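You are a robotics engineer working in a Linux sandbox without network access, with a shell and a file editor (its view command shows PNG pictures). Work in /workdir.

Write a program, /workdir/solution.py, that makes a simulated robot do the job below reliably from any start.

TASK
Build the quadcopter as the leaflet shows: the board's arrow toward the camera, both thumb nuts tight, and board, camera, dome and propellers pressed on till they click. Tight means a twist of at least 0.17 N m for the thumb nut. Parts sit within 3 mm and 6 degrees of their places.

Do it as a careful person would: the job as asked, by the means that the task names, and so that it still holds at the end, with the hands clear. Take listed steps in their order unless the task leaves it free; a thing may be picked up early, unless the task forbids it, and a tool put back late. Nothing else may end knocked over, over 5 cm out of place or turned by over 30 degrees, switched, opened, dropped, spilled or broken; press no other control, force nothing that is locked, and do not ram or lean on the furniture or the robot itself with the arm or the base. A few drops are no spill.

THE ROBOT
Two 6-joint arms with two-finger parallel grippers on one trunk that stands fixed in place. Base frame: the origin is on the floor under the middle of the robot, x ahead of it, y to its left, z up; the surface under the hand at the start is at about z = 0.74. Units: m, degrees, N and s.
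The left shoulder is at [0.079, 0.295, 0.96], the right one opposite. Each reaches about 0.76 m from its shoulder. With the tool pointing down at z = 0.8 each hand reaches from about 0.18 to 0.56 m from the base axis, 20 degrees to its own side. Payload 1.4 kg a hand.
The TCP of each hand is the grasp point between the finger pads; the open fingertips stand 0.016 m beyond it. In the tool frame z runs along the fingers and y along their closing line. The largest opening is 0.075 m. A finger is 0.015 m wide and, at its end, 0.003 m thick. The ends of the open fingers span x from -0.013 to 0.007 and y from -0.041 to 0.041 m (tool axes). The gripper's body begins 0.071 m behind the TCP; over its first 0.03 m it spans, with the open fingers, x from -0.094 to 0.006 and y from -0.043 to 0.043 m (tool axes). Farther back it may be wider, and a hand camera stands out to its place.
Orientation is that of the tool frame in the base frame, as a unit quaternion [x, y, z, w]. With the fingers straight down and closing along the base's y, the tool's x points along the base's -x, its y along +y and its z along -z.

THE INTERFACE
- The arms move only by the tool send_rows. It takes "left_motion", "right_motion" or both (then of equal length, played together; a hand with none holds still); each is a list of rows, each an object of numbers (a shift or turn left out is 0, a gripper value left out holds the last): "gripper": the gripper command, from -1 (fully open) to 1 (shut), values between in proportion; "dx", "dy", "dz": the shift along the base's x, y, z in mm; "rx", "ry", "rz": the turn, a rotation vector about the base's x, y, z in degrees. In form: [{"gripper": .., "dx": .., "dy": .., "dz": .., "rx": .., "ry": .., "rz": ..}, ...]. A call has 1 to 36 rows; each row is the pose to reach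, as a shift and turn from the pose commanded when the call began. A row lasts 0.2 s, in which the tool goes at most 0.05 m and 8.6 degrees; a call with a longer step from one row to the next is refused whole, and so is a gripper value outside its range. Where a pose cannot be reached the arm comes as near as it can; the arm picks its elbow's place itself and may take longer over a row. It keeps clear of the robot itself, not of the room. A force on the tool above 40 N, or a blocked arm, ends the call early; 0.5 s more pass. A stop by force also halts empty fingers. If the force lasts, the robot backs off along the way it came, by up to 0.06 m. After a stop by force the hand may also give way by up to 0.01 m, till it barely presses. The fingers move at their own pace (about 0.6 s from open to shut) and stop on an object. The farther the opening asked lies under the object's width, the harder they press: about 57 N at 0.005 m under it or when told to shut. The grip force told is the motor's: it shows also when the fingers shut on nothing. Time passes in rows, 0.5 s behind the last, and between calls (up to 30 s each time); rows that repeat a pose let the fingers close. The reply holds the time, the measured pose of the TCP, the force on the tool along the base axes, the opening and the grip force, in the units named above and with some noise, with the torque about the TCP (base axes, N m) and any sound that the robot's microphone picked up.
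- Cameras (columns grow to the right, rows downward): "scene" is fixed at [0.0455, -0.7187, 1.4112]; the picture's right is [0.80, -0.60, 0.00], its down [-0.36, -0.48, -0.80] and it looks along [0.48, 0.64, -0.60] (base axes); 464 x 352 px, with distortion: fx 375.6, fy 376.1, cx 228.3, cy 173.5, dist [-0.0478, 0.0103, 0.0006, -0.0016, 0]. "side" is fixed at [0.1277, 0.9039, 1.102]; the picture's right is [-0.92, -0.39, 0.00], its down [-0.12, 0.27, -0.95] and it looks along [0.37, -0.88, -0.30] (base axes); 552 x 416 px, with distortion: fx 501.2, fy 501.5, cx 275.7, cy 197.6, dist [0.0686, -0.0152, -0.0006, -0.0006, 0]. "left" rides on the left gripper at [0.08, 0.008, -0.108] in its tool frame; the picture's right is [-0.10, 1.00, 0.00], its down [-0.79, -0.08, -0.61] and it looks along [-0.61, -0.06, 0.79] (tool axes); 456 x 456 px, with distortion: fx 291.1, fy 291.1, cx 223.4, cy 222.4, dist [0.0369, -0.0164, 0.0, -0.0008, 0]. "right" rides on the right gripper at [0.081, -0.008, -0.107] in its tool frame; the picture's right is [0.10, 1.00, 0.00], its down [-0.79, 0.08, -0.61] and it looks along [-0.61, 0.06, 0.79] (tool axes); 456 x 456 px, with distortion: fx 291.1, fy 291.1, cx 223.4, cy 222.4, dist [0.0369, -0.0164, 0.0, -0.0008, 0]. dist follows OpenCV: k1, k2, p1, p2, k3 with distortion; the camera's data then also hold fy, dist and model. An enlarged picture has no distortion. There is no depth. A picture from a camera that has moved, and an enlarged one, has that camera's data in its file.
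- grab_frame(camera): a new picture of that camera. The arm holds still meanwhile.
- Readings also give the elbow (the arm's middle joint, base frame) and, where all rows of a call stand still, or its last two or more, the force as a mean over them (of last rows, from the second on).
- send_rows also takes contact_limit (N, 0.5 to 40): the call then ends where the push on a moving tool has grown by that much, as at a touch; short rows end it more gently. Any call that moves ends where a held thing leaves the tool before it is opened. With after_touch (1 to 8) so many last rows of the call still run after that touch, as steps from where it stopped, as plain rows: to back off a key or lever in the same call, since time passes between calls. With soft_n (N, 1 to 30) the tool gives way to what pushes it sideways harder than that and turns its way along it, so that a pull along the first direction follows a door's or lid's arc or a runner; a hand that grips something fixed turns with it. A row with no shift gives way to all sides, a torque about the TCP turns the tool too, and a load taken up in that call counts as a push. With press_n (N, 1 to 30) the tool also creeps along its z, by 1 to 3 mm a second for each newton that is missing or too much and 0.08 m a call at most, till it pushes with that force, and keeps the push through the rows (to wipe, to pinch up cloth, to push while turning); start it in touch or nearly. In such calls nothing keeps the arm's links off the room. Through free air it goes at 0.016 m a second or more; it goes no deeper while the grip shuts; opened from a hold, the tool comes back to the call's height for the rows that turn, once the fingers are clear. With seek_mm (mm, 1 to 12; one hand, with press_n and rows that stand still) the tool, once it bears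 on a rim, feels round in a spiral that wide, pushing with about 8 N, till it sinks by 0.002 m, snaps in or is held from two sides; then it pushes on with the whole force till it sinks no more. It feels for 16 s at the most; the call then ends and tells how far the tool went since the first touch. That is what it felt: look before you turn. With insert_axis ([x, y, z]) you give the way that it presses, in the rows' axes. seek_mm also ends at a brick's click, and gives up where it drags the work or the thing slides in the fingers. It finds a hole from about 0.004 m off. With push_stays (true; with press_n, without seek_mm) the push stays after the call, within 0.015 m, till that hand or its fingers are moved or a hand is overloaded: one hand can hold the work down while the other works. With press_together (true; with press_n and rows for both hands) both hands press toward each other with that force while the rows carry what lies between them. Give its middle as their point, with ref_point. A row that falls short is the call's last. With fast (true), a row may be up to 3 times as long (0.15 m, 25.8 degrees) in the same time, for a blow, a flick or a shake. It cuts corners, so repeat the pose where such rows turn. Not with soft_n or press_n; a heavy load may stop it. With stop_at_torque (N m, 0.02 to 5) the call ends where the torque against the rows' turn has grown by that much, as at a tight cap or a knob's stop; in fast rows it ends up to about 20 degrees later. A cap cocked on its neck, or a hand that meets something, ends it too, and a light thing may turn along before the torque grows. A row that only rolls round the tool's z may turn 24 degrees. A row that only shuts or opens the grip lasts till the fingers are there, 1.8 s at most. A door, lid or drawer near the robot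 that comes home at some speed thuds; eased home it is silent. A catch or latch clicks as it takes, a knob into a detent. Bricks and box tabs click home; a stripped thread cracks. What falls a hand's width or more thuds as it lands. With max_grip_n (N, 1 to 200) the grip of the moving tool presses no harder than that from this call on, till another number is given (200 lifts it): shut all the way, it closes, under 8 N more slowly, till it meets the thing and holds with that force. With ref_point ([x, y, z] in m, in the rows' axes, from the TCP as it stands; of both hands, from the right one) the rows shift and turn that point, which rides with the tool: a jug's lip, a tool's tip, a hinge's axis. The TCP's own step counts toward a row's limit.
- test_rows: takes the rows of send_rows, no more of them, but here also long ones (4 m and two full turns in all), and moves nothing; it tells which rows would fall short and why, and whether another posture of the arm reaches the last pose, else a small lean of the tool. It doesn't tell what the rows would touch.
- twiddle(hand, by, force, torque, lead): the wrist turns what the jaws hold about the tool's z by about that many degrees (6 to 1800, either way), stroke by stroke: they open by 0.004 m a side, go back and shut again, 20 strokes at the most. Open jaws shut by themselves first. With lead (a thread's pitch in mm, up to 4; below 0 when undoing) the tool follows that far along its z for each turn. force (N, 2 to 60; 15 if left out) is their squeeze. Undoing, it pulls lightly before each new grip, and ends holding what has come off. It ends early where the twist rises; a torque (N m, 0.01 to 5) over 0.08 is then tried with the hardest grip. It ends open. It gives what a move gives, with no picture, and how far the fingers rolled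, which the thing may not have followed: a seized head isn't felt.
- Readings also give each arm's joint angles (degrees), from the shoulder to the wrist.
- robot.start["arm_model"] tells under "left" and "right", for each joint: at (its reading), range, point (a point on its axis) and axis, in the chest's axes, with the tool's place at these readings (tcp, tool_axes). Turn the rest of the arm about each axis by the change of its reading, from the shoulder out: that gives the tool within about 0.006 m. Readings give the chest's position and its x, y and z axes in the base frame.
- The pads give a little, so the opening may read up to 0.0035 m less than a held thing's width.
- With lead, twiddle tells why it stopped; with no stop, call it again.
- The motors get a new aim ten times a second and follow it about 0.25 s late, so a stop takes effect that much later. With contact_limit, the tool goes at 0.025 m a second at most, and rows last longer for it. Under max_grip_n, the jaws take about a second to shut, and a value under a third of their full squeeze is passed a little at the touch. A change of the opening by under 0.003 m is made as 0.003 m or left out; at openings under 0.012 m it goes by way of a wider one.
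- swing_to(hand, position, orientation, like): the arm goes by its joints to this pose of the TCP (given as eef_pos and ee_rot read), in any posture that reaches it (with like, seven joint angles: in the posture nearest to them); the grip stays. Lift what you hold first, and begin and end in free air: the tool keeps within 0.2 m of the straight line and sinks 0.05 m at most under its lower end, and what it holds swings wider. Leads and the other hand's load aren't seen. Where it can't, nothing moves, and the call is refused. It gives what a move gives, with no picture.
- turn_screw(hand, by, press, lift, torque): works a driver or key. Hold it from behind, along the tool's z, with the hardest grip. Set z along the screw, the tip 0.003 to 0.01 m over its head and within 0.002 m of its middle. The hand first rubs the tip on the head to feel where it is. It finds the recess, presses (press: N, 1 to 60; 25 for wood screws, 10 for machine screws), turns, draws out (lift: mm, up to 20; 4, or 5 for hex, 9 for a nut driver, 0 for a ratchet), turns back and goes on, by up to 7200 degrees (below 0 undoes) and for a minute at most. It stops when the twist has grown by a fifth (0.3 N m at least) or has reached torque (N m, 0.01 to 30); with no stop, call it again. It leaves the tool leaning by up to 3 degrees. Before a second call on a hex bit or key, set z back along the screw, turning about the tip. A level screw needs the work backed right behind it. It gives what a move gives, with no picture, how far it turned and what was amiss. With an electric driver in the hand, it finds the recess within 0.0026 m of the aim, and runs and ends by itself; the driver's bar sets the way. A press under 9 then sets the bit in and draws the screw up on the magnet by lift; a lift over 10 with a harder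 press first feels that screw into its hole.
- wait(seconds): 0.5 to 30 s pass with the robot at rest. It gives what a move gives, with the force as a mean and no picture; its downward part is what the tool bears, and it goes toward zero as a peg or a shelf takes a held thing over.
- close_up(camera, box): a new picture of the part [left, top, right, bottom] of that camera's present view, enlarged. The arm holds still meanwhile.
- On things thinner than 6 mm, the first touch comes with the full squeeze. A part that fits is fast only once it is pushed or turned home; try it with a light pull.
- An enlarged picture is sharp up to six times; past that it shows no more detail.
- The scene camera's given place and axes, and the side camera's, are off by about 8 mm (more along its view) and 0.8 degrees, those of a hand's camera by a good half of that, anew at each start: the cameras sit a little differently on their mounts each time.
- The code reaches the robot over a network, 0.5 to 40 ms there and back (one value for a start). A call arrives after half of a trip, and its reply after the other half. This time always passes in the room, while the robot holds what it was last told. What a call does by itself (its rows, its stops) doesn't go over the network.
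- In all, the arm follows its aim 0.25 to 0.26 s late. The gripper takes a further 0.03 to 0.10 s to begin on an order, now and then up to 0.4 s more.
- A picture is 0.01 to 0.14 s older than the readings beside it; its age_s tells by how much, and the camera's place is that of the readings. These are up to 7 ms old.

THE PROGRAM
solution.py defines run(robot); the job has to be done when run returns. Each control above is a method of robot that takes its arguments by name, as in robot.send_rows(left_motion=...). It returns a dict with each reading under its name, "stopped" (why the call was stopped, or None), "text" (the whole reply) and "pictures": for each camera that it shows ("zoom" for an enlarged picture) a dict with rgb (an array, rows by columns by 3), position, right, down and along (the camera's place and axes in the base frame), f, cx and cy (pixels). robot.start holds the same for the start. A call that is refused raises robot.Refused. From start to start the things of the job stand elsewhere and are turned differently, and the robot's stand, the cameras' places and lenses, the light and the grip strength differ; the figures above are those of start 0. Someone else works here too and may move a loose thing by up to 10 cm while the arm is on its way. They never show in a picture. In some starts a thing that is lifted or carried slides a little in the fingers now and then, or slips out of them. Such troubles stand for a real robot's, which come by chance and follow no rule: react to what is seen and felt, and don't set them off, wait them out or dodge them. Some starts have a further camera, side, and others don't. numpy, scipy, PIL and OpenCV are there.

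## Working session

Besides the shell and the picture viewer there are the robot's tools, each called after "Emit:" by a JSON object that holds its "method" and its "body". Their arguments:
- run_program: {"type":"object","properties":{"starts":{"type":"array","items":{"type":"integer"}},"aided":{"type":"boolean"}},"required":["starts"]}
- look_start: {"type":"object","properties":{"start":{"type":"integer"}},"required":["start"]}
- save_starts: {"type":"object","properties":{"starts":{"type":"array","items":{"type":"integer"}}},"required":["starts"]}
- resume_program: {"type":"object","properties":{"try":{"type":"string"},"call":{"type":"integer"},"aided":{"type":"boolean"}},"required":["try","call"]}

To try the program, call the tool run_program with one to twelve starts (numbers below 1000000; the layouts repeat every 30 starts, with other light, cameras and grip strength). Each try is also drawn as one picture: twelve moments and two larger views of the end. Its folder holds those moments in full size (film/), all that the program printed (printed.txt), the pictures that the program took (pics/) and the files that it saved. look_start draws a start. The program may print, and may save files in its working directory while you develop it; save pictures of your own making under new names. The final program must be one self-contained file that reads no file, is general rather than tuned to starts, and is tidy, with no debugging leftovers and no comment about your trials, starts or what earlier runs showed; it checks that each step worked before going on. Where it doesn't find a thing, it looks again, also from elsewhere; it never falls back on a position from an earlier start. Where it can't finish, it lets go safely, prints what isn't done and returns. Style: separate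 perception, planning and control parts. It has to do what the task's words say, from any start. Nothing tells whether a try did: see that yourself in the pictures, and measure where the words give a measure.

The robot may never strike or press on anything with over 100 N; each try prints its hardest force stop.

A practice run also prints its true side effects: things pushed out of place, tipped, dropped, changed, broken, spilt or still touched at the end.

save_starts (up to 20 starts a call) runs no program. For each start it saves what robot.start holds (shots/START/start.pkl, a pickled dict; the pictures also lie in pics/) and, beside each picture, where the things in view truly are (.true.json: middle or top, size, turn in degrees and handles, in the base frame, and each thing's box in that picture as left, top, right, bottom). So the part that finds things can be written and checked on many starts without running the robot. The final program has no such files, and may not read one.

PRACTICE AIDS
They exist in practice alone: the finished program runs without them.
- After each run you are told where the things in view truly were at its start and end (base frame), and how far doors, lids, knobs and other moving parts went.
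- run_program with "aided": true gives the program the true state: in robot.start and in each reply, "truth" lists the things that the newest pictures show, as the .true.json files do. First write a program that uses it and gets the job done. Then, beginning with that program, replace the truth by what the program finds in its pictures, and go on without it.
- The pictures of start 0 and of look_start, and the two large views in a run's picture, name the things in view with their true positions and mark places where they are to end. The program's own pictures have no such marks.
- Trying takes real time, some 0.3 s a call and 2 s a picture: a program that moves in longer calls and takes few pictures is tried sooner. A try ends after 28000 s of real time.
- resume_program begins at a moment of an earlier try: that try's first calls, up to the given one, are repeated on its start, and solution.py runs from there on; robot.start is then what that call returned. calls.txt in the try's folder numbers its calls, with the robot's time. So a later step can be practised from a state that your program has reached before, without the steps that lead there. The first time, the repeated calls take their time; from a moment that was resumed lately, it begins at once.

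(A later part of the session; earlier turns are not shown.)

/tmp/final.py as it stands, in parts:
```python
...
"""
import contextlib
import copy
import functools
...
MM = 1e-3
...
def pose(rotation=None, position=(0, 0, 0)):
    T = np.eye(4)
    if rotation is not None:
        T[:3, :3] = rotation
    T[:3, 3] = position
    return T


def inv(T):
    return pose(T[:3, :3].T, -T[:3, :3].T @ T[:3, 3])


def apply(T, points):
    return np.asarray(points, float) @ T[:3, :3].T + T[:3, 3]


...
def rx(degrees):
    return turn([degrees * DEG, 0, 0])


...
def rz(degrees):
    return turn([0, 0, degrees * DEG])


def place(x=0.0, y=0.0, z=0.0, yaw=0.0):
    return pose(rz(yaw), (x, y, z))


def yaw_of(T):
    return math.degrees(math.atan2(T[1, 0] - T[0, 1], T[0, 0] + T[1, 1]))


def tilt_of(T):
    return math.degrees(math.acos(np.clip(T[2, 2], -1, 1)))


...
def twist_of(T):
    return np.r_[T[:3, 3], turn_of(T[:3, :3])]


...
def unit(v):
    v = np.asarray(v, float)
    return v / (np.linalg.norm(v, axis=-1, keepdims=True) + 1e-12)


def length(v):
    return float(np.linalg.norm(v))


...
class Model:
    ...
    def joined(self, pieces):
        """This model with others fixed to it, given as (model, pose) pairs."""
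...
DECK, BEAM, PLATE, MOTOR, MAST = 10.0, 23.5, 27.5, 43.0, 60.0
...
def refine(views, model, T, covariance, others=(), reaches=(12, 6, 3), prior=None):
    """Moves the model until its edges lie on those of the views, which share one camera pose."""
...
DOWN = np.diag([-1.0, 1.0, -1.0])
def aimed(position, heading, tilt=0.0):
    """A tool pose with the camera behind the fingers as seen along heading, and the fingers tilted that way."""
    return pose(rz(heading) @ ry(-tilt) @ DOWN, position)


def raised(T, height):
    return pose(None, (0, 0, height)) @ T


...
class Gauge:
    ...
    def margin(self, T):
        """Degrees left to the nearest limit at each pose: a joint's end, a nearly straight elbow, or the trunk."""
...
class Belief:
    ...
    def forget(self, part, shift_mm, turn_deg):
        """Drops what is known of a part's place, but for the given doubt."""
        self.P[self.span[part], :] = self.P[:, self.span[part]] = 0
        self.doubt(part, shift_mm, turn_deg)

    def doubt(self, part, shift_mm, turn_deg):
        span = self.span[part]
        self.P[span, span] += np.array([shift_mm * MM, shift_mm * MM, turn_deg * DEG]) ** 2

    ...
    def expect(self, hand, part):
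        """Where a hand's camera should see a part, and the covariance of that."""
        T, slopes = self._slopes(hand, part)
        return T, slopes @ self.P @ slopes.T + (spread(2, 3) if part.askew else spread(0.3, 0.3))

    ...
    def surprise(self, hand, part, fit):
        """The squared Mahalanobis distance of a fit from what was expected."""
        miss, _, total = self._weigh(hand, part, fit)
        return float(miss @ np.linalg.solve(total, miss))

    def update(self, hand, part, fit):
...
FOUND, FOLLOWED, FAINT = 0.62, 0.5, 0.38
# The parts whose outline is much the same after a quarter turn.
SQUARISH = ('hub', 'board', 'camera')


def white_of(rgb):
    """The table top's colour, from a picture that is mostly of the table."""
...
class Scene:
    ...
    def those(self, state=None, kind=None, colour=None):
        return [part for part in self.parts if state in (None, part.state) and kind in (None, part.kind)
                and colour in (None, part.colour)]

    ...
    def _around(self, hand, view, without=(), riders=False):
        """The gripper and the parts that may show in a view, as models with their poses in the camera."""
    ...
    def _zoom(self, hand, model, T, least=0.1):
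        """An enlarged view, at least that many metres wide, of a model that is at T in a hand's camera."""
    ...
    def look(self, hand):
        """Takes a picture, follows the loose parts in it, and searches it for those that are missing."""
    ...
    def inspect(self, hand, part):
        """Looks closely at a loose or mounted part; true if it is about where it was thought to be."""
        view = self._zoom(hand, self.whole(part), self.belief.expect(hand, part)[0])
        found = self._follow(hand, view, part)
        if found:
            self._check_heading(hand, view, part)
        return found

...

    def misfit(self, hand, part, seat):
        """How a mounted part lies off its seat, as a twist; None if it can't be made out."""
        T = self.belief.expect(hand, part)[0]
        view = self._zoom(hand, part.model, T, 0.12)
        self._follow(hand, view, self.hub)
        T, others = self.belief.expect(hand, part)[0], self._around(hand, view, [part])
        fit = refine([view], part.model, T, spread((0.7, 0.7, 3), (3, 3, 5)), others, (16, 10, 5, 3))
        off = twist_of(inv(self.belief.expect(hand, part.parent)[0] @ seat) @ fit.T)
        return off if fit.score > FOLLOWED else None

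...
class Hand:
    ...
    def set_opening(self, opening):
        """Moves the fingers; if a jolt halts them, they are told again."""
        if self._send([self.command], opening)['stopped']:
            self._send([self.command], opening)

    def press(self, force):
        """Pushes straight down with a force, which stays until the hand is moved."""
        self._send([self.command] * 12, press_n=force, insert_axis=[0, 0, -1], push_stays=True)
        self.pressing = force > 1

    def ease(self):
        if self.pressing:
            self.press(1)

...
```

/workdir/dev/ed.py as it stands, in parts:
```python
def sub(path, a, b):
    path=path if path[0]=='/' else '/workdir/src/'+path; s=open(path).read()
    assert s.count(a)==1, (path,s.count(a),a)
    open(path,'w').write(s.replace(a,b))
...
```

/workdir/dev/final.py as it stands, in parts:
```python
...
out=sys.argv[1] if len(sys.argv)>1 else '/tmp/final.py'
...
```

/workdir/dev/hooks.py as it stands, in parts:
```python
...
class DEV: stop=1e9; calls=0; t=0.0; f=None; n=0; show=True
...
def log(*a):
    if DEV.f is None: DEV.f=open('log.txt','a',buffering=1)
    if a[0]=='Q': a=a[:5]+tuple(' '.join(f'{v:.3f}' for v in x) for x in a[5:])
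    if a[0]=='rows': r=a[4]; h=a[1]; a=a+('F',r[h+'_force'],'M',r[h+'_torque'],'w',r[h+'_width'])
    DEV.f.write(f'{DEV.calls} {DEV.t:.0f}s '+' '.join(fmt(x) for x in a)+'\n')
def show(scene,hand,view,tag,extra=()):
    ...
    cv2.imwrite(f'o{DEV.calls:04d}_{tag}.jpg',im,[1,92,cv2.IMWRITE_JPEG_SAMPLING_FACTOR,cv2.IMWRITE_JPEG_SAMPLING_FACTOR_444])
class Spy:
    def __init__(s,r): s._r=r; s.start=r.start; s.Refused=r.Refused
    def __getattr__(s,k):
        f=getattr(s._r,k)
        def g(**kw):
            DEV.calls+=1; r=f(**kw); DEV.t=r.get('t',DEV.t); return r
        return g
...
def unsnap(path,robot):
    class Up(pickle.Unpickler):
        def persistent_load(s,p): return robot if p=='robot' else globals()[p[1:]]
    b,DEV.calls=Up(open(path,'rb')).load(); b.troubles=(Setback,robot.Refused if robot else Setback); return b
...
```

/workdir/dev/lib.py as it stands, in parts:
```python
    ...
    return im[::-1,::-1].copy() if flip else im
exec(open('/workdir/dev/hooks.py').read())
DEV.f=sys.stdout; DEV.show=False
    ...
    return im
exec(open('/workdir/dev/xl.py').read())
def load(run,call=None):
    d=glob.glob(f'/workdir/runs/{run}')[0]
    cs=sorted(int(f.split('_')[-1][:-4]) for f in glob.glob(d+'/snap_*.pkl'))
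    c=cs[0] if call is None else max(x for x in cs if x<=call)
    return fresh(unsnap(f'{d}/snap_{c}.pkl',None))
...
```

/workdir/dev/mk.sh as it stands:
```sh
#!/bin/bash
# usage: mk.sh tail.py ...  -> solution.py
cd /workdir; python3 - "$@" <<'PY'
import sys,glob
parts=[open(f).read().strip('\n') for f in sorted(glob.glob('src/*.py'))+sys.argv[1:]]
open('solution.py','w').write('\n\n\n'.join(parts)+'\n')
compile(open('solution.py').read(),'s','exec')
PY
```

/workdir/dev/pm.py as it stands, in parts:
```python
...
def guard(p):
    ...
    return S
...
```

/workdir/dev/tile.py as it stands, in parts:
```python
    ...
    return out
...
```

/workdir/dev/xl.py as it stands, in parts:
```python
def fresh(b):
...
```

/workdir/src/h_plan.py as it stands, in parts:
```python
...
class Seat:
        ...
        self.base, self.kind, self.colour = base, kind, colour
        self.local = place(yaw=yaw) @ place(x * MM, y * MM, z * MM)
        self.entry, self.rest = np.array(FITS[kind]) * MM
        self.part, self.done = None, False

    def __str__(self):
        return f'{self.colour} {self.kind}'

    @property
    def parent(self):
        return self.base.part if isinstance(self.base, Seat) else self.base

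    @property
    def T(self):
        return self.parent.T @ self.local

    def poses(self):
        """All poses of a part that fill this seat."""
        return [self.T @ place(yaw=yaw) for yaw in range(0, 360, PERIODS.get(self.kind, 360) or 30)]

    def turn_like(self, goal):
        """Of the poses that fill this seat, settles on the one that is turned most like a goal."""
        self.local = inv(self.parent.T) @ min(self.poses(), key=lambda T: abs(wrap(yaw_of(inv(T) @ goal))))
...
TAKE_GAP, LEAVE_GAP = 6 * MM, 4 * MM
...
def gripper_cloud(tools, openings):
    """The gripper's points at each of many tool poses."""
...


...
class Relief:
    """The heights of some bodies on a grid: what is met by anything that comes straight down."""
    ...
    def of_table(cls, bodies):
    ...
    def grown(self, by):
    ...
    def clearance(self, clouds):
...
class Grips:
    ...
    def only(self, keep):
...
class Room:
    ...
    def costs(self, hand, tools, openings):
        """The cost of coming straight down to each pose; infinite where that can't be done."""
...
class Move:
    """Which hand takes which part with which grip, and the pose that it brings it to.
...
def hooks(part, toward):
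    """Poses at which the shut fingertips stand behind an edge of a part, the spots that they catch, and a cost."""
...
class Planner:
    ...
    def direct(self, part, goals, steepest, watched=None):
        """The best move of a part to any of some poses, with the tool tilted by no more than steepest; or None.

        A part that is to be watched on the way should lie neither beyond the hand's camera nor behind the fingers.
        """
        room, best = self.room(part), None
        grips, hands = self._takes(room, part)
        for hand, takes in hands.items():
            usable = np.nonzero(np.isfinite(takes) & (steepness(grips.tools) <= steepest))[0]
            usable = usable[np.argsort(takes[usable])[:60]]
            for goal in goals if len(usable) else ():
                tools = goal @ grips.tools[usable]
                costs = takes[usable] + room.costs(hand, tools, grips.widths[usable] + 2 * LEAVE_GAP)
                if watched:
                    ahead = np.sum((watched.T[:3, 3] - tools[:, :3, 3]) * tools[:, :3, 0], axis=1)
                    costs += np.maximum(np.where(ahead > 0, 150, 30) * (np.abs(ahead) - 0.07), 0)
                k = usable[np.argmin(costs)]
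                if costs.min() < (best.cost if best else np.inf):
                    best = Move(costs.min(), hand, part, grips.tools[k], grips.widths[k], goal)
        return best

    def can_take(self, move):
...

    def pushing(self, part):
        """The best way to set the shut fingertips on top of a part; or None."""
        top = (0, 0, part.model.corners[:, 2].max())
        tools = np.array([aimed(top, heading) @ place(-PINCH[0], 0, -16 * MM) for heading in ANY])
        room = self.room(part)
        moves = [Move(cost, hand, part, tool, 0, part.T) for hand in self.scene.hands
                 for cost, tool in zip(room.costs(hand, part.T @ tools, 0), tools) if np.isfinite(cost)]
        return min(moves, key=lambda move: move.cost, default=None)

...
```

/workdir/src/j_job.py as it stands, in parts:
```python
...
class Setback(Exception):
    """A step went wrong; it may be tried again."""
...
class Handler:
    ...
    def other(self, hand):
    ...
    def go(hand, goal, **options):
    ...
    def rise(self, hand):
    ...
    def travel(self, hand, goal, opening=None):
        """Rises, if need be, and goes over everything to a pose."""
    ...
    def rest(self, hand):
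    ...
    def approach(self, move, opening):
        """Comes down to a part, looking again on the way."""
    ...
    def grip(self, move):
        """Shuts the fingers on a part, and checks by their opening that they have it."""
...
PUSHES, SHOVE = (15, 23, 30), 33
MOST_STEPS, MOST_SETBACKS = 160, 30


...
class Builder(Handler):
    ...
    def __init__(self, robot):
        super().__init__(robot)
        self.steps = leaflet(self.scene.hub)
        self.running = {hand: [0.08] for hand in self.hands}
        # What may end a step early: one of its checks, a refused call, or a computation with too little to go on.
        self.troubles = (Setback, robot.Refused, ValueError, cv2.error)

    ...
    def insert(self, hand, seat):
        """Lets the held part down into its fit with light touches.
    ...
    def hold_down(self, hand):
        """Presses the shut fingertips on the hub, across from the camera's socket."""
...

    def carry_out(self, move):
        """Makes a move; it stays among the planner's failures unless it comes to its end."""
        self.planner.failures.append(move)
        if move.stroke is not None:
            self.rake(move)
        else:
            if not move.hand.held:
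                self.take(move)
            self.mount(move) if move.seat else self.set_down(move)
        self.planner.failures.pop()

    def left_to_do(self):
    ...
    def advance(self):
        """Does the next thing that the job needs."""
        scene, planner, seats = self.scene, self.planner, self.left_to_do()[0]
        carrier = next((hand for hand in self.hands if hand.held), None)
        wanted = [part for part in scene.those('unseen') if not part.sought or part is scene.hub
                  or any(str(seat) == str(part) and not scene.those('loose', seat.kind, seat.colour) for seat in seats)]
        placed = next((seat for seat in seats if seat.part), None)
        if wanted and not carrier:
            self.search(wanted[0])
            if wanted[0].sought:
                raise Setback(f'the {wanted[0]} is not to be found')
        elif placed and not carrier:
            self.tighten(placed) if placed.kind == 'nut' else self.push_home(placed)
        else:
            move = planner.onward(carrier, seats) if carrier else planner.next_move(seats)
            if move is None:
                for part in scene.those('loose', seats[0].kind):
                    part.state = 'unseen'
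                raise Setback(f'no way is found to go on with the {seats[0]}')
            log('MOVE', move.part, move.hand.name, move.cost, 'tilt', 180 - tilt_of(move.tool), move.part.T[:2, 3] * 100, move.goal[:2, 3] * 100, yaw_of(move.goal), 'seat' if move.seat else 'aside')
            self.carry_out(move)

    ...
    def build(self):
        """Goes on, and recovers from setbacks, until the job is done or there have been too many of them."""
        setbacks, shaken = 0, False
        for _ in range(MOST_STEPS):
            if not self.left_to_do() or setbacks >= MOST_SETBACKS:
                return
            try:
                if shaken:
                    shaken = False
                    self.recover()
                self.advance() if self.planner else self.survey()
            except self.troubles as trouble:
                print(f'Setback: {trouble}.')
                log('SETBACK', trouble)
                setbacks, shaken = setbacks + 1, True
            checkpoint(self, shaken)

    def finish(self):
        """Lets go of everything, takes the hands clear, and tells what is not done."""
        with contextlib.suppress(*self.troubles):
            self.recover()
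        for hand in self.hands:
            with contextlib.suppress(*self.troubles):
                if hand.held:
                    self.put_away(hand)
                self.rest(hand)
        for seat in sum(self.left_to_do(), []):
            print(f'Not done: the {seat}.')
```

```bash
cd /workdir && cp -r src /tmp/src_053 && head -22 src/a_geom.py && python3 - <<'E'
import sys; sys.path.insert(0,'dev')
from ed import sub,cut
sub('g_scene.py',"""SQUARISH = ('hub', 'board', 'camera')
""","""SQUARISH = ('hub', 'board', 'camera')
# The parts that have no play on the hub once they are fastened.
FIRM = ('camera', 'board', 'nut', 'dome')
""")
sub('g_scene.py',"""    def misfit(self, hand, part, seat):
""","""    def inspect_arms(self, hand):
        \"\"\"Measures how the arms stand against the hub and what is firm on it; false if one of them does not show.\"\"\"
        hub, firm = self.hub, [part for part in self.those('mounted') if part.kind in FIRM]
        core = hub.model.joined([(part.model, part.local) for part in firm])
        self.belief.doubt(hub, 1, 2)
        view = self._zoom(hand, core, self.belief.expect(hand, hub)[0])
        fit = refine([view], core, *self.belief.expect(hand, hub), self._around(hand, view, [hub, *firm]), (12, 8, 5, 3))
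        log('CORE', hand.name, fit.score, fit.count, twist_of(inv(self.belief.expect(hand, hub)[0]) @ fit.T) / U)
        show(self, hand, view, 'core')
        if fit.score < FAINT or self.belief.surprise(hand, hub, fit) > 40:
            return False
        self.belief.update(hand, hub, fit)
        for arm in self.those('mounted', 'arm'):
            self.belief.forget(arm, 3, 2)
        return all([self.inspect(hand, arm) for arm in self.those('mounted', 'arm')])

    def misfit(self, hand, part, seat):
""")
sub('h_plan.py',"""    def poses(self):
""","""    @property
    def aside(self):
        \"\"\"How far its part is believed to stand off it, along its y.\"\"\"
        return (inv(self.local) @ self.part.local)[1, 3]

    def poses(self):
""")
sub('h_plan.py',"""    def pushing(self, part):
""","""    def centring(self, arm):
        \"\"\"The best grip that shuts across a mounted arm: on its guard's ring, or else on its motor; or None.\"\"\"
        part = next((guard for guard in self.scene.those('mounted', 'guard') if guard.parent is arm), arm)
        grips, room = self.grips[part.kind], self.room(part)
        grips = grips.only((np.abs(grips.tools[:, 1, 1]) > 0.99) & (grips.widths > 0.025))
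        moves = [Move(cost, hand, part, tool, width, part.T) for hand in self.scene.hands for cost, tool, width
                 in zip(grips.costs + room.costs(hand, part.T @ grips.tools, grips.widths + 2 * TAKE_GAP),
                        grips.tools, grips.widths) if np.isfinite(cost)]
        return min(moves, key=lambda move: move.cost, default=None)

    def pushing(self, part):
""")
sub('j_job.py',"""MOST_STEPS, MOST_SETBACKS = 160, 30
""","""# How far a motor may stand aside of its place before its arm is set straight, and before that counts as a fault.
STRAIGHT, CROOKED = 1.2 * MM, 2.5 * MM
MOST_STEPS, MOST_SETBACKS, MOST_CHECKS = 180, 30, 4
""")
sub('j_job.py',"""        self.running = {hand: [0.08] for hand in self.hands}
""","""        self.running, self.checks = {hand: [0.08] for hand in self.hands}, collections.Counter()
""")
sub('j_job.py',"""    def carry_out(self, move):
""","""    def crooked(self, limit):
        \"\"\"The seats whose arms have swivelled so far that their motors stand aside by more than a limit.\"\"\"
        return [seat for seat in sum(self.steps, []) if seat.kind == 'arm' and seat.done and abs(seat.aside) > limit]

    def check_is_due(self):
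        \"\"\"The arms have play on their pins, so they are checked after each step from that of the nuts on.\"\"\"
        steps = self.left_to_do()
        return all(step[0].kind != 'nut' for step in steps) and self.checks[len(steps)] < MOST_CHECKS

    def check_arms(self):
        \"\"\"Looks at the whole frame past the shut fingers, and sets the arms straight that need it.\"\"\"
        stage, hub = len(self.left_to_do()), self.scene.hub
        self.checks[stage] += 1
        hand = self.hands[self.checks[stage] % 2]
        self.rest(self.other(hand))
        self.travel(hand, hub.T @ aimed((0, -0.04, 0.15), 90), 0)
        self.scene.look(hand)
        if hub.state == 'unseen' or not self.scene.inspect_arms(hand):
            raise Setback('the arms cannot be made out')
        log('ARMS', stage, hand.name, np.array([seat.aside for seat in self.steps[2]]) / MM, truth_asides())
        if not self.crooked(STRAIGHT):
            self.checks[stage] = MOST_CHECKS
        elif self.check_is_due():
            for seat in self.crooked(STRAIGHT):
                self.straighten(seat)

    def straighten(self, seat):
        \"\"\"Swivels an arm back: the open fingers are centred on the place of its motor, and shut for a moment.\"\"\"
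        arm, move = seat.part, self.planner.centring(seat.part)
        if move is None:
            raise Setback(f'the {arm} cannot be set straight')
        hand, opening = move.hand, move.width + 2 * TAKE_GAP
        self.approach(move, opening)
        tool, offsets = inv(arm.T) @ move.part.T @ move.tool, []
        for attempt in range(8):
            self.go(hand, seat.T @ tool @ place(y=-sum(offsets) / (attempt + 1)), step=0.005, free=False)
            self.scene.inspect(hand, arm)
            offsets.append((inv(seat.T @ tool) @ hand.T)[1, 3] + sum(offsets) / (attempt + 1))
            log('CENTRE', hand.name, move.part, seat.aside / MM, twist_of(inv(seat.T @ tool) @ hand.T) / U)
            if abs((inv(seat.T @ tool) @ hand.T)[1, 3]) < 0.5 * MM:
                break
        hand.set_opening(0)
        log('SHUT', hand.opening / MM, twist_of(inv(seat.T @ tool) @ hand.T) / U)
        hand.set_opening(opening)
        arm.local = seat.local
        self.scene.belief.forget(arm, 1.5, 1.5)
        self.scene.belief.doubt(self.scene.hub, 1, 1)
        self.rise(hand)

    def carry_out(self, move):
""")
sub('j_job.py',"""        scene, planner, seats = self.scene, self.planner, self.left_to_do()[0]
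""","""        scene, planner, seats = self.scene, self.planner, next(iter(self.left_to_do()), [])
""")
sub('j_job.py',"""        elif placed and not carrier:
""","""        elif self.check_is_due() and not carrier:
            self.check_arms()
        elif placed and not carrier:
""")
sub('j_job.py',"""            if not self.left_to_do() or setbacks >= MOST_SETBACKS:
""","""            if not (self.left_to_do() or self.check_is_due()) or setbacks >= MOST_SETBACKS:
""")
sub('j_job.py',"""            print(f'Not done: the {seat}.')
""","""            print(f'Not done: the {seat}.')
        for seat in self.crooked(CROOKED):
            print(f'Not straight: the motor of a {seat} stands {abs(seat.aside) / MM:.1f} mm aside.')
""")
sub('a_geom.py',"import contextlib\n","import collections\nimport contextlib\n")
sub('/workdir/dev/hooks.py',"DEV.t=r.get('t',DEV.t); return r","DEV.t=r.get('t',DEV.t); note_truth(r); return r")
sub('/workdir/dev/hooks.py',"class Spy:","""TRUTH={}
def note_truth(r):
    t=r.get('truth')
    if t and any(x['name']=='quadcopter hub' for x in t) and sum(x['name']=='motor arm' for x in t)==4: TRUTH['all']=t; TRUTH['call']=DEV.calls
def truth_asides():
    if not TRUTH: return ''
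    t=TRUTH['all']; h=next(x for x in t if x['name']=='quadcopter hub'); out=[]
    for k in (45,135,225,315):
        a=math.radians(h['yaw']+k); u=np.array([math.cos(a),math.sin(a)]); n=np.array([-u[1],u[0]]); c=np.array(h['centre'][:2]); s=''
        for name,r in (('motor arm',.085),('kit propeller',.118),('rotor guard',.13)):
            for x in t:
                d=np.array(x['centre'][:2])-c
                if x['name']==name and length(d-r*u)<.012: s+=f" {name.split()[1][0]}{d@n*1000:+.1f}"+(f"({(x['yaw']-h['yaw']-k+180)%360-180:+.0f})" if r<.1 else '')
        out.append(s)
    return f"TRUTH@{TRUTH['call']} hub {h['yaw']}"+' |'.join(out)
class Spy:""")
sub('/workdir/dev/xl.py',"    return b\ndef side","    if not hasattr(b,'checks'): b.checks=collections.Counter()\n    return b\ndef side")
E
sed -n '/^def aimed/,/^def /p' src/a_geom.py; python3 dev/final.py; python3 - <<'E'
exec(open('/workdir/dev/lib.py').read())
for run,c in(('053_start234',809),('053_start234',1081),('053_start234',1208),('053_start238',9999),('053_start256',9999),('053_start231',9999)):
    b=load(run,c); hub=b.scene.hub; T=hub.T@aimed((0,-.04,.15),90)
    print(run,c,[round(float(h.gauge.margin(T)),1) for h in b.hands],np.array([s.aside for s in b.steps[2]])/MM)
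    for s in b.steps[2]:
        m=b.planner.centring(s.part); print('  ',m and (m.hand.name,str(m.part),round(m.cost,1),round(180-tilt_of(m.tool)),round(yaw_of(m.tool@pose(DOWN))),(m.tool[:3,3]/MM).round(1)))
E
```

```text
"""Builds the kit quadcopter as its leaflet shows.

Perception: every part has a solid model whose edges are fitted to the hand cameras' pictures.
Planning:   chooses where to build, which hand and grip to use, and where to set things aside.
Control:    closes the loop on the readings and on the fitted poses, and checks every step.
"""
import contextlib
import copy
import functools
import itertools
import math

import cv2
import numpy as np
from scipy.spatial.transform import Rotation

# ======================================================================================
# Geometry
# ======================================================================================

MM = 1e-3
DEG = math.pi / 180
2594 lines
LONG 1204 121 fit = refine([view], core, *self.belief.expect(hand, hub), self._aroun
unused ['run']
undefined []
053_start234 809 [12.1, 8.0] [-0.28 -0.18  0.    0.  ]
   ('right', 'white arm', np.float64(1.0), 0, 0, array([ 1. ,  0. , 42.5]))
   ('left', 'white arm', np.float64(0.8), 0, 0, array([ 1. ,  0. , 42.5]))
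   ('left', 'red arm', np.float64(0.5), 0, 180, array([-1. ,  0. , 42.5]))
   ('right', 'red arm', np.float64(1.0), 0, 180, array([-1. ,  0. , 42.5]))
053_start234 1081 [12.2, 7.2] [ 0.23  0.85 -1.48 -0.3 ]
   ('right', 'yellow guard', np.float64(0.5), 0, 0, array([ 1. ,  0. , 18.5]))
   ('left', 'yellow guard', np.float64(1.3), 0, 0, array([ 1. ,  0. , 18.5]))
   ('left', 'yellow guard', np.float64(0.0), 0, 180, array([-1. ,  0. , 18.5]))
   ('right', 'yellow guard', np.float64(0.5), 0, 180, array([-1. ,  0. , 18.5]))
053_start234 1208 [12.2, 7.1] [ 0.21  0.84 -1.48 -0.31]
   ('right', 'yellow guard', np.float64(0.5), 0, 0, array([ 1. ,  0. , 18.5]))
   ('left', 'yellow guard', np.float64(0.3), 0, 0, array([ 1. ,  0. , 18.5]))
   ('left', 'yellow guard', np.float64(1.0), 0, 180, array([-1. ,  0. , 18.5]))
   ('right', 'yellow guard', np.float64(1.2), 8, 180, array([ 0.4, -0. , 19.1]))
053_start238 9999 [6.0, 13.5] [ 0.56  0.76  0.2  -0.79]
   ('right', 'yellow guard', np.float64(0.4), 0, 0, array([ 1. ,  0. , 18.5]))
   ('left', 'yellow guard', np.float64(1.5), 0, 0, array([ 1. ,  0. , 18.5]))
   ('left', 'yellow guard', np.float64(1.9), 0, 180, array([-1. ,  0. , 18.5]))
   ('right', 'yellow guard', np.float64(1.0), 0, 180, array([-1. ,  0. , 18.5]))
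053_start256 9999 [14.0, 9.3] [ 0.74  0.31  0.19 -0.63]
   ('right', 'yellow guard', np.float64(1.2), 8, 0, array([-0.4,  0. , 19.1]))
   ('left', 'yellow guard', np.float64(0.3), 0, 0, array([ 1. ,  0. , 18.5]))
   ('left', 'yellow guard', np.float64(1.4), 0, 180, array([-1. ,  0. , 18.5]))
   ('right', 'yellow guard', np.float64(3.8), 0, 180, array([-1. ,  0. , 18.5]))
053_start231 9999 [10.6, 11.0] [ 0.3   0.87 -0.62 -1.63]
   ('right', 'yellow guard', np.float64(0.4), 0, 0, array([ 1. ,  0. , 18.5]))
   ('left', 'yellow guard', np.float64(0.4), 0, 0, array([ 1. ,  0. , 18.5]))
   ('left', 'yellow guard', np.float64(0.8), 8, 180, array([ 0.4, -0. , 19.1]))
   ('right', 'yellow guard', np.float64(0.8), 8, 180, array([ 0.4, -0. , 19.1]))
```

```bash
cd /workdir && python3 - <<'E'
import sys; sys.path.insert(0,'dev')
from ed import sub,cut
sub('g_scene.py',"""        view = self._zoom(hand, core, self.belief.expect(hand, hub)[0])
        fit = refine([view], core, *self.belief.expect(hand, hub), self._around(hand, view, [hub, *firm]), (12, 8, 5, 3))
""","""        view = self._zoom(hand, core, self.belief.expect(hand, hub)[0])
        others = self._around(hand, view, [hub, *firm])
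        fit = refine([view], core, *self.belief.expect(hand, hub), others, (12, 8, 5, 3))
""")
E
bash dev/res.sh 053_start234 809 6 60
```

```text
(no output)
```

Emit:
{"method": "resume_program", "body": {"try": "053_start234", "call": 809, "aided": true}}

```text
start 234: the program ran to its end; ended at 934 s after 75 calls; force stops 0; side effects: none; picture: runs/054_start234/film.png
truly, at the start (base frame, m): quadcopter hub middle [0.456, 0.058, 0.773], turned -89.0 degrees; motor arm middle [0.253, -0.18, 0.765], turned -85.0 degrees; rotor guard middle [0.578, -0.185, 0.754], turned -94.0 degrees; motor arm middle [0.262, 0.27, 0.765], turned 109.0 degrees; rotor guard middle [0.551, 0.263, 0.754], turned 87.0 degrees; motor arm middle [0.374, 0.315, 0.765], turned 167.0 degrees; rotor guard middle [0.551, 0.386, 0.754], turned 97.0 degrees; motor arm middle [0.427, -0.23, 0.765], turned -93.0 degrees; rotor guard middle [0.73, -0.318, 0.754], turned 151.0 degrees; top plate middle [0.44, -0.1, 0.748], turned 0.0 degrees; flight battery middle [0.596, 0.152, 0.755], turned -119.0 degrees; kit propeller middle [0.334, -0.272, 0.748], turned -11.0 degrees; kit propeller middle [0.273, 0.106, 0.748], turned -29.0 degrees; kit propeller middle [0.31, 0.403, 0.748], turned -18.0 degrees; kit propeller middle [0.422, -0.366, 0.748], turned 0.0 degrees; control board middle [0.276, 0.008, 0.745], turned -15.0 degrees
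truly, at the end (base frame, m): quadcopter hub middle [0.356, 0.04, 0.773], turned -98.0 degrees; motor arm middle [0.289, -0.012, 0.766], turned -141.0 degrees; rotor guard middle [0.578, -0.185, 0.754], turned -94.0 degrees; motor arm middle [0.305, 0.108, 0.766], turned 126.0 degrees; rotor guard middle [0.551, 0.263, 0.754], turned 87.0 degrees; motor arm middle [0.423, 0.093, 0.766], turned 39.0 degrees; rotor guard middle [0.551, 0.386, 0.754], turned 97.0 degrees; motor arm middle [0.409, -0.026, 0.766], turned -50.0 degrees; rotor guard middle [0.667, -0.326, 0.754], turned 137.0 degrees; top plate middle [0.357, 0.04, 0.772], turned -98.0 degrees; flight battery middle [0.596, 0.152, 0.755], turned -119.0 degrees; kit propeller middle [0.334, -0.272, 0.748], turned -11.0 degrees; kit propeller middle [0.376, 0.237, 0.748], turned 1.0 degrees; kit propeller middle [0.31, 0.403, 0.748], turned -18.0 degrees; kit propeller middle [0.422, -0.366, 0.748], turned 0.0 degrees; control board middle [0.356, 0.04, 0.756], turned -97.0 degrees
Not done: the yellow guard.
Not done: the yellow guard.
Not done: the yellow guard.
Not done: the yellow guard.
Not done: the blue prop.
Not done: the orange prop.
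Not done: the blue prop.
Not done: the orange prop.
Not done: the teal battery.
Not done: the white dome.
```

```bash
cd /workdir && grep -E "CORE|ARMS|CENTRE|SHUT|SETBACK|follow.*arm" runs/054_start234/log.txt | cut -c1-220; python3 - <<'E'
import glob,cv2,numpy as np
fs=sorted(glob.glob('/workdir/runs/054_start234/o*.jpg'))[:8]
ims=[cv2.imread(f)[::-1,::-1] for f in fs]
cv2.imwrite('/workdir/v/a.png',np.vstack([np.hstack(ims[:4]),np.hstack(ims[4:8])]))
E
```

```text
815 877s CORE right 0.68 450.00 [-0.13 -0.24 -0.23  0.06  0.07 -0.25]
816 877s follow right red arm 0.90 35.42 0.75 648.00 1.92 [-0.17  1.66  0.59 -0.2  -0.06  1.73]
817 877s follow right red arm 0.91 34.96 0.82 621.00 0.96 [-0.04 -0.99  0.42 -0.16 -0.06 -1.14]
818 877s follow right white arm 0.82 34.89 0.80 430.00 2.75 [ 0.8   3.2   0.19 -0.09 -0.36  1.97]
819 877s follow right white arm 0.81 33.96 0.82 417.60 3.47 [ 0.54  2.37  0.33 -0.12 -0.64  2.01]
819 877s ARMS 4 right [ 2.47  1.89 -1.31  1.36] TRUTH@819 hub -96.0 a+1.1(+2) | a+1.1(+2) | a-0.3(-1) | a+1.1(+2)
823 881s follow right white arm 0.80 6.35 0.84 399.20 0.79 [ 0.08 -0.06  0.39 -0.15 -0.25  0.01]
825 882s follow right white arm 0.79 5.72 0.84 410.00 0.48 [-0.2  -0.23  0.   -0.04 -0.19  0.04]
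828 884s follow right white arm 0.76 5.59 0.82 403.00 2.47 [ 0.7  -0.18  0.5   0.12  0.09 -0.08]
828 884s CENTRE right white arm 2.55 [ 0.57 -0.62  1.7   0.2   0.23  0.05]
830 885s follow right white arm 0.77 4.91 0.83 398.80 0.10 [ 0.1   0.06 -0.05  0.04 -0.12  0.01]
830 885s CENTRE right white arm 2.55 [ 0.42  1.43 -0.26  0.06  0.14 -0.02]
832 886s follow right white arm 0.77 4.73 0.82 411.40 0.30 [ 0.24 -0.1   0.07 -0.   -0.1  -0.04]
832 886s CENTRE right white arm 2.55 [ 0.01  2.3  -0.79 -0.16  0.11  0.01]
834 887s follow right white arm 0.77 4.61 0.83 398.00 0.79 [-0.1   0.34  0.23 -0.02 -0.12 -0.03]
834 887s CENTRE right white arm 2.56 [ 0.39  1.28 -0.42 -0.1   0.11 -0.02]
836 888s follow right white arm 0.77 4.58 0.83 405.00 0.79 [ 0.42 -0.12 -0.03  0.03 -0.01 -0.01]
836 888s CENTRE right white arm 2.55 [ 0.03  1.02 -0.23 -0.05  0.13  0.04]
838 888s follow right white arm 0.77 4.56 0.83 402.60 0.11 [ 0.12 -0.04  0.1   0.04 -0.07 -0.  ]
838 888s CENTRE right white arm 2.55 [ 0.27  0.59 -0.62 -0.04  0.13  0.02]
840 889s follow right white arm 0.77 4.55 0.82 399.40 1.64 [ 0.5  -0.06  0.36  0.03 -0.02 -0.02]
840 889s CENTRE right white arm 2.55 [ 0.11  0.   -1.07 -0.02  0.14  0.05]
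841 890s SHUT 26.20 [ 0.48 -1.03 -1.25 -0.26  0.    0.12]
848 899s follow left white arm 0.80 9.31 0.83 420.80 1.19 [-0.45 -0.02  0.62 -0.09 -0.13 -0.06]
850 900s follow left white arm 0.79 5.94 0.83 426.40 0.28 [-0.09 -0.12  0.25 -0.03 -0.14 -0.09]
854 903s follow left white arm 0.75 5.68 0.81 423.60 5.32 [-1.27  0.32  0.02  0.14 -0.13 -0.23]
854 903s CENTRE left white arm 2.20 [-0.56 -0.26 -3.06  0.33 -0.3  -0.33]
855 905s SHUT 26.20 [-0.3  -1.18 -2.88 -0.04 -0.14 -0.07]
861 911s follow left red arm 0.94 10.92 0.82 524.00 3.59 [-0.11 -0.65  0.98 -0.15  0.14 -0.35]
863 912s follow left red arm 0.94 7.86 0.82 554.00 2.82 [ 0.6  -0.73  0.5  -0.15  0.17  0.02]
867 915s follow left red arm 0.95 8.13 0.79 557.20 0.63 [ 0.21  0.18  0.29 -0.08  0.14  0.12]
867 915s CENTRE left red arm -1.34 [-2.79  0.05 -1.41 -0.12 -0.1   0.02]
868 916s SHUT 26.20 [-2.37  0.21 -1.67 -0.15 -0.23 -0.14]
875 925s follow right red arm 0.94 10.63 0.85 511.20 1.65 [ 0.46 -0.29  0.84 -0.06  0.02 -0.06]
877 926s follow right red arm 0.94 7.42 0.85 529.40 0.91 [-0.17  0.39  0.32 -0.02  0.13 -0.01]
880 928s follow right red arm 0.94 7.89 0.82 531.60 1.05 [-0.37 -0.01  0.33 -0.12  0.17 -0.14]
880 928s CENTRE right red arm 1.29 [ 1.38 -0.4   0.72 -0.08  0.1  -0.13]
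881 929s SHUT 26.20 [ 1.68  0.04  0.88  0.08  0.17 -0.07]
```

View /workdir/v/a.png

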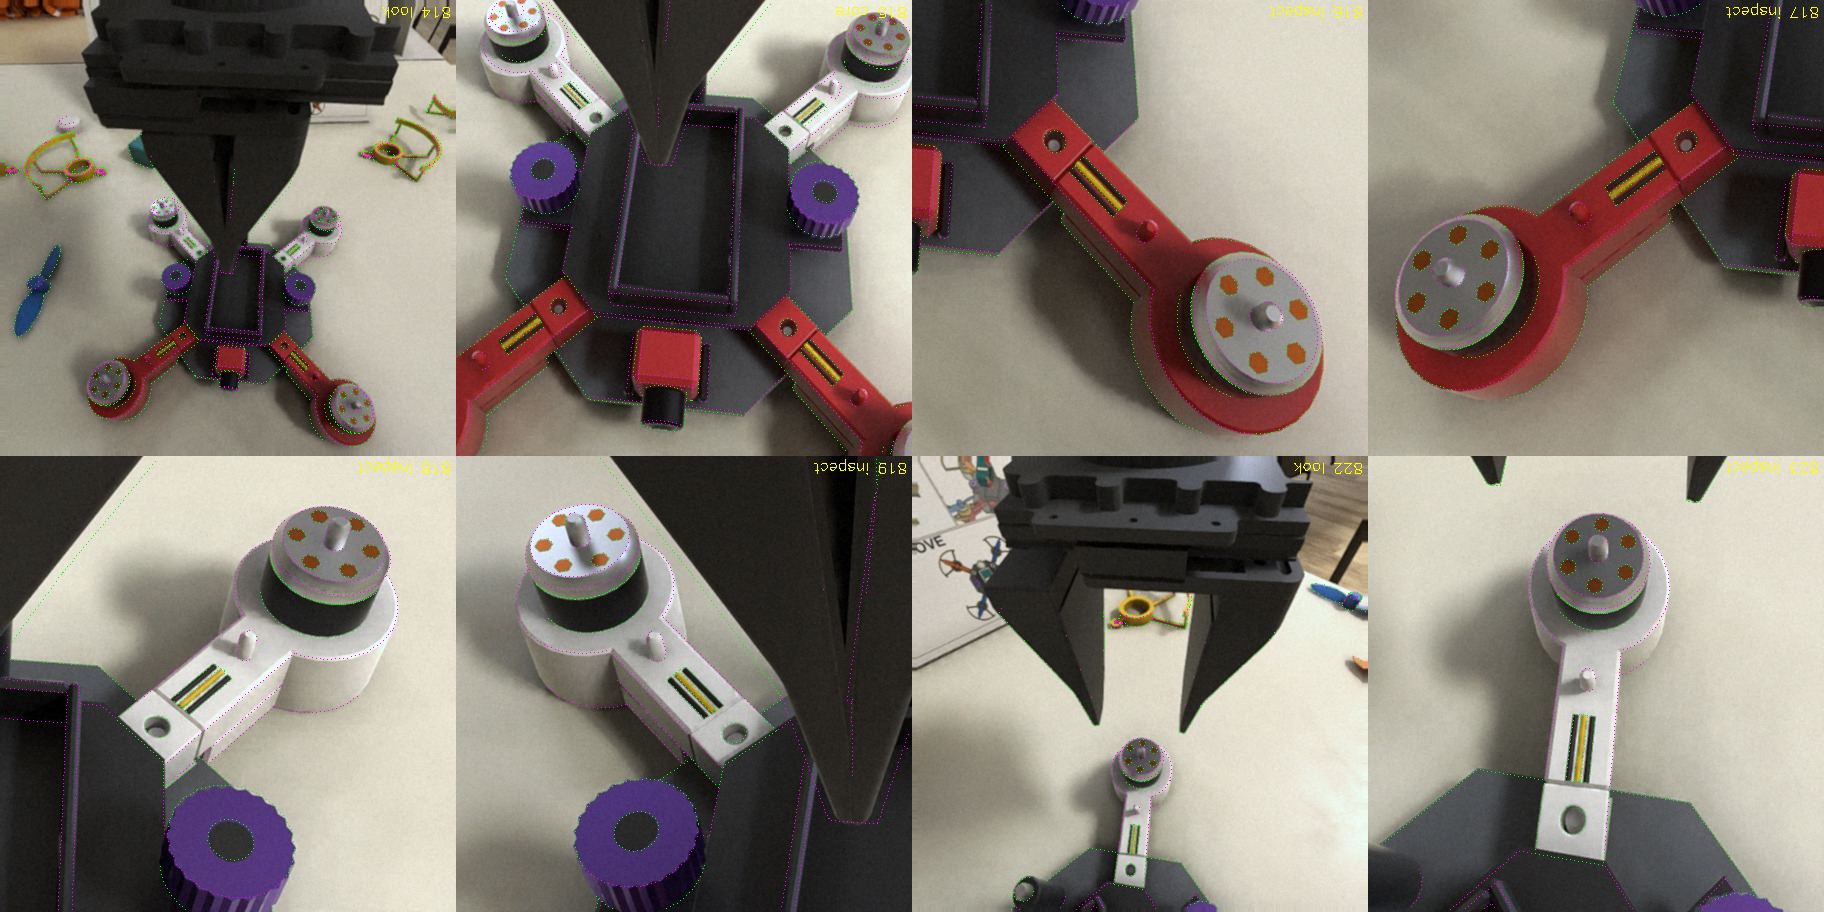

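```bash
cd /workdir && cat > /tmp/x.py <<'E'
def measure(b,hand):
    hub=b.scene.hub
    b.rest(b.other(hand)); b.travel(hand, hub.T @ aimed((0, -0.04, 0.15), 90), 0); b.scene.look(hand); ok=b.scene.inspect_arms(hand)
    log('ARMS',ok,hand.name,yaw_of(hub.T),np.array([seat.aside for seat in b.steps[2]]) / MM, truth_asides())
def run(robot):
    b=fresh(unsnap('/workdir/runs/053_start234/snap_809.pkl',Spy(robot)))
    L,R=b.hands
    measure(b,R); measure(b,L)
    for hand,seat,force in ((R,b.steps[2][0],15),(R,b.steps[2][0],28),(L,b.steps[2][1],28)):
        holder=b.other(hand); arm=seat.part; move=b.planner.centring(arm); opening=move.width+2*TAKE_GAP
        b.approach(move,opening)
        b.hold_down(holder); holder.press(force)
        tool=inv(arm.T) @ move.part.T @ move.tool
        b.scene.belief.doubt(b.scene.hub,1,1); b.scene.inspect(hand,arm)
        b.go(hand, seat.T @ tool, step=0.005, free=False)
        log('BEFORE',twist_of(inv(seat.T @ tool) @ hand.T) / U)
        hand.set_opening(0)
        log('SHUT',twist_of(inv(seat.T @ tool) @ hand.T) / U,hand.reply[hand.name+'_force'])
        for k in (1,2,3):
            b.go(hand, seat.T @ place(y=-k*1.5*MM) @ tool, step=0.005, free=False)
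            log('PUSH',k,twist_of(inv(seat.T @ tool) @ hand.T) / U,hand.reply[hand.name+'_force'])
        hand.set_opening(opening)
        holder.ease(); b.go(holder, raised(holder.T @ place(z=-0.09), 0.02), free=False)
        b.rise(hand); b.scene.belief.doubt(b.scene.hub,2,2)
        measure(b,hand)
    b.finish()
E
bash dev/mk.sh dev/hooks.py dev/xl.py /tmp/x.py
```

```text
(no output)
```

Emit:
{"method": "resume_program", "body": {"try": "053_start234", "call": 809, "aided": true}}

```text
start 234: the program crashed; ended at 903 s after 33 calls; force stops 0; side effects: qd arm2 is still touched; picture: runs/055_start234/film.png
truly, at the start (base frame, m): quadcopter hub middle [0.456, 0.058, 0.773], turned -89.0 degrees; motor arm middle [0.253, -0.18, 0.765], turned -85.0 degrees; rotor guard middle [0.578, -0.185, 0.754], turned -94.0 degrees; motor arm middle [0.262, 0.27, 0.765], turned 109.0 degrees; rotor guard middle [0.551, 0.263, 0.754], turned 87.0 degrees; motor arm middle [0.374, 0.315, 0.765], turned 167.0 degrees; rotor guard middle [0.551, 0.386, 0.754], turned 97.0 degrees; motor arm middle [0.427, -0.23, 0.765], turned -93.0 degrees; rotor guard middle [0.73, -0.318, 0.754], turned 151.0 degrees; top plate middle [0.44, -0.1, 0.748], turned 0.0 degrees; flight battery middle [0.596, 0.152, 0.755], turned -119.0 degrees; kit propeller middle [0.334, -0.272, 0.748], turned -11.0 degrees; kit propeller middle [0.273, 0.106, 0.748], turned -29.0 degrees; kit propeller middle [0.31, 0.403, 0.748], turned -18.0 degrees; kit propeller middle [0.422, -0.366, 0.748], turned 0.0 degrees; control board middle [0.276, 0.008, 0.745], turned -15.0 degrees
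truly, at the end (base frame, m): quadcopter hub middle [0.357, 0.041, 0.774], turned -96.0 degrees; motor arm middle [0.291, -0.013, 0.766], turned -139.0 degrees; rotor guard middle [0.578, -0.185, 0.754], turned -94.0 degrees; motor arm middle [0.304, 0.107, 0.766], turned 128.0 degrees; rotor guard middle [0.551, 0.263, 0.754], turned 87.0 degrees; motor arm middle [0.422, 0.095, 0.766], turned 41.0 degrees; rotor guard middle [0.551, 0.386, 0.754], turned 97.0 degrees; motor arm middle [0.411, -0.024, 0.766], turned -49.0 degrees; rotor guard middle [0.667, -0.326, 0.754], turned 137.0 degrees; top plate middle [0.357, 0.041, 0.772], turned -96.0 degrees; flight battery middle [0.596, 0.152, 0.755], turned -119.0 degrees; kit propeller middle [0.334, -0.272, 0.748], turned -11.0 degrees; kit propeller middle [0.376, 0.237, 0.748], turned 1.0 degrees; kit propeller middle [0.31, 0.403, 0.748], turned -18.0 degrees; kit propeller middle [0.422, -0.366, 0.748], turned 0.0 degrees; thumb nut middle [0.362, 0.093, 0.778], turned -121.0 degrees
Traceback (most recent call last):
  File "solution.py", line 2749, in run
    b.hold_down(holder); holder.press(force)
    ~~~~~~~~~~~^^^^^^^^
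  File "solution.py", line 2407, in hold_down
    raise Setback('the hub cannot be held down')
<run_path>.Setback: the hub cannot be held down
```

```bash
cd /workdir && grep -E "CORE|ARMS|BEFORE|SHUT|PUSH|HOLD|SETBACK" runs/055_start234/log.txt | cut -c1-220
```

```text
815 877s CORE right 0.68 440.80 [-0.23 -0.28 -0.3   0.07  0.08 -0.26]
819 877s ARMS True right -95.76 [ 2.5   1.93 -1.31  1.37] TRUTH@819 hub -96.0 a+1.1(+2) | a+1.1(+2) | a-0.3(-1) | a+1.1(+2)
824 886s CORE left 0.69 433.00 [-0.14  0.34 -0.33 -0.    0.09 -0.17]
828 886s ARMS True left -95.89 [ 2.86  2.1  -1.17  1.72] TRUTH@828 hub -96.0 a+1.1(+2) | a+1.1(+2) | a-0.3(-1) | a+1.1(+2)
```

```bash
cd /workdir && python3 - <<'E'
exec(open('/workdir/dev/lib.py').read())
from scipy.spatial import cKDTree
for run,c in(('053_start234',809),('053_start238',840),('053_start256',860)):
  b=load(run,c); hub=b.scene.hub
  parts=[p for p in b.scene.parts if p.root is hub and p.kind not in('guard','prop','battery','dome')]
  rel=Relief.of_table([(p.model,p.T) for p in parts]).grown(3*MM)
  for hand in b.hands:
    for lean in (47,35,25):
      for x in (8,0):
        T=hub.T@pose(rz(90-10*hand.side)@rx(-lean*hand.side)@DOWN,np.array([x*hand.side,0,PLATE])*MM)@place(z=-16*MM)
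        cl=gripper_cloud(T[None],0)[0]; far=np.linalg.norm(cl-apply(T,np.array([0,0,.016])),axis=1)>.012
        ds=[]
        for s in b.steps[2]:
            m=b.planner.centring(s.part)
            if m.hand is not hand: ds.append(round(cKDTree(cl).query(gripper_cloud((m.part.T@m.tool)[None],.04)[0])[0].min()/MM))
        print(run,hand.name,lean,x,'margin',round(float(hand.gauge.margin(T)),1),round(float(hand.gauge.margin(raised(T@place(z=-.09),.02))),1),'clear',round(float(rel.clearance(cl[far][None])[0]/MM),1),'other',ds)
E
```

```text
053_start234 left 47 8 margin 21.8 26.6 clear -3.1 other [26, 29]
053_start234 left 47 0 margin 22.3 27.2 clear -11.1 other [31, 34]
053_start234 left 35 8 margin 19.7 23.5 clear 3.5 other [17, 15]
053_start234 left 35 0 margin 20.3 24.1 clear -0.8 other [19, 19]
053_start234 left 25 8 margin 17.8 20.5 clear 4.7 other [4, 5]
053_start234 left 25 0 margin 18.3 21.1 clear 4.5 other [6, 7]
053_start234 right 47 8 margin 17.8 22.0 clear -3.1 other [26, 29]
053_start234 right 47 0 margin 18.2 22.5 clear -11.1 other [31, 34]
053_start234 right 35 8 margin 16.2 19.2 clear 3.5 other [17, 15]
053_start234 right 35 0 margin 16.6 19.7 clear -0.8 other [19, 19]
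053_start234 right 25 8 margin 14.7 16.8 clear 4.7 other [4, 5]
053_start234 right 25 0 margin 15.0 17.2 clear 4.5 other [6, 7]
053_start238 left 47 8 margin 16.5 20.7 clear -3.1 other [27, 39]
053_start238 left 47 0 margin 17.0 21.2 clear -11.1 other [32, 45]
053_start238 left 35 8 margin 14.9 18.0 clear 3.5 other [18, 25]
053_start238 left 35 0 margin 15.3 18.5 clear -0.8 other [19, 30]
053_start238 left 25 8 margin 13.4 15.6 clear 4.7 other [5, 12]
053_start238 left 25 0 margin 13.8 16.1 clear 4.5 other [6, 17]
053_start238 right 47 8 margin 23.2 28.2 clear -3.1 other [9, 29]
053_start238 right 47 0 margin 23.7 28.7 clear -11.1 other [14, 34]
053_start238 right 35 8 margin 21.1 24.9 clear 3.5 other [5, 15]
053_start238 right 35 0 margin 21.7 25.5 clear -0.8 other [6, 19]
053_start238 right 25 8 margin 19.2 21.9 clear 4.7 other [3, 5]
053_start238 right 25 0 margin 19.7 22.5 clear 4.5 other [4, 7]
053_start256 left 47 8 margin 23.2 26.7 clear -3.1 other [27, 29]
053_start256 left 47 0 margin 23.7 26.8 clear -6.1 other [32, 34]
053_start256 left 35 8 margin 21.2 24.8 clear 3.5 other [18, 15]
053_start256 left 35 0 margin 21.7 25.3 clear -0.8 other [19, 19]
053_start256 left 25 8 margin 19.4 22.0 clear 4.7 other [5, 5]
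053_start256 left 25 0 margin 19.9 22.5 clear 4.5 other [6, 7]
053_start256 right 47 8 margin 17.2 21.5 clear -3.1 other [9, 29]
053_start256 right 47 0 margin 17.6 22.0 clear -11.1 other [14, 34]
053_start256 right 35 8 margin 15.6 18.7 clear 3.5 other [5, 15]
053_start256 right 35 0 margin 16.0 19.2 clear -0.8 other [5, 19]
053_start256 right 25 8 margin 14.1 16.3 clear 4.7 other [4, 5]
053_start256 right 25 0 margin 14.5 16.7 clear 4.5 other [4, 7]
```

```bash
cd /workdir && cat > /tmp/x.py <<'E'
def measure(b,hand):
    hub=b.scene.hub
    b.rest(b.other(hand)); b.travel(hand, hub.T @ aimed((0, -0.04, 0.15), 90), 0); b.scene.look(hand); ok=b.scene.inspect_arms(hand)
    log('ARMS',ok,hand.name,yaw_of(hub.T),np.array([seat.aside for seat in b.steps[2]]) / MM, truth_asides())
def run(robot):
    b=fresh(unsnap('/workdir/runs/053_start234/snap_809.pkl',Spy(robot)))
    L,R=b.hands
    measure(b,R)
    rest=b.rest
    for far in (6,14,30):
        A,B=(b.planner.centring(b.steps[2][k].part) for k in (0,1))
        b.grip(A); b.rest=lambda h:None; b.grip(B); b.rest=rest
        d=unit((R.T-L.T)[:3,3]*(1,1,0)); TL,TR=L.T,R.T; d0=length((R.T-L.T)[:2,3])
        for k in np.arange(2,far+1,2 if far<20 else 4):
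            b.go(R,pose(None,d*k/2*MM)@TR,step=.005,free=False); b.go(L,pose(None,-d*k/2*MM)@TL,step=.005,free=False)
            log('PULL',k,(length((R.T-L.T)[:2,3])-d0)/MM,np.array(L.reply['right_force'])@d,np.array(L.reply['left_force'])@d)
        b.go(R,R.T,free=False); b.go(L,L.T,free=False)
        for h in (L,R): h.set_opening(.04)
        for h in (L,R): b.rise(h)
        b.scene.belief.doubt(b.scene.hub,3,3)
        measure(b,R)
    b.finish()
E
bash dev/mk.sh dev/hooks.py dev/xl.py /tmp/x.py
```

```text
(no output)
```

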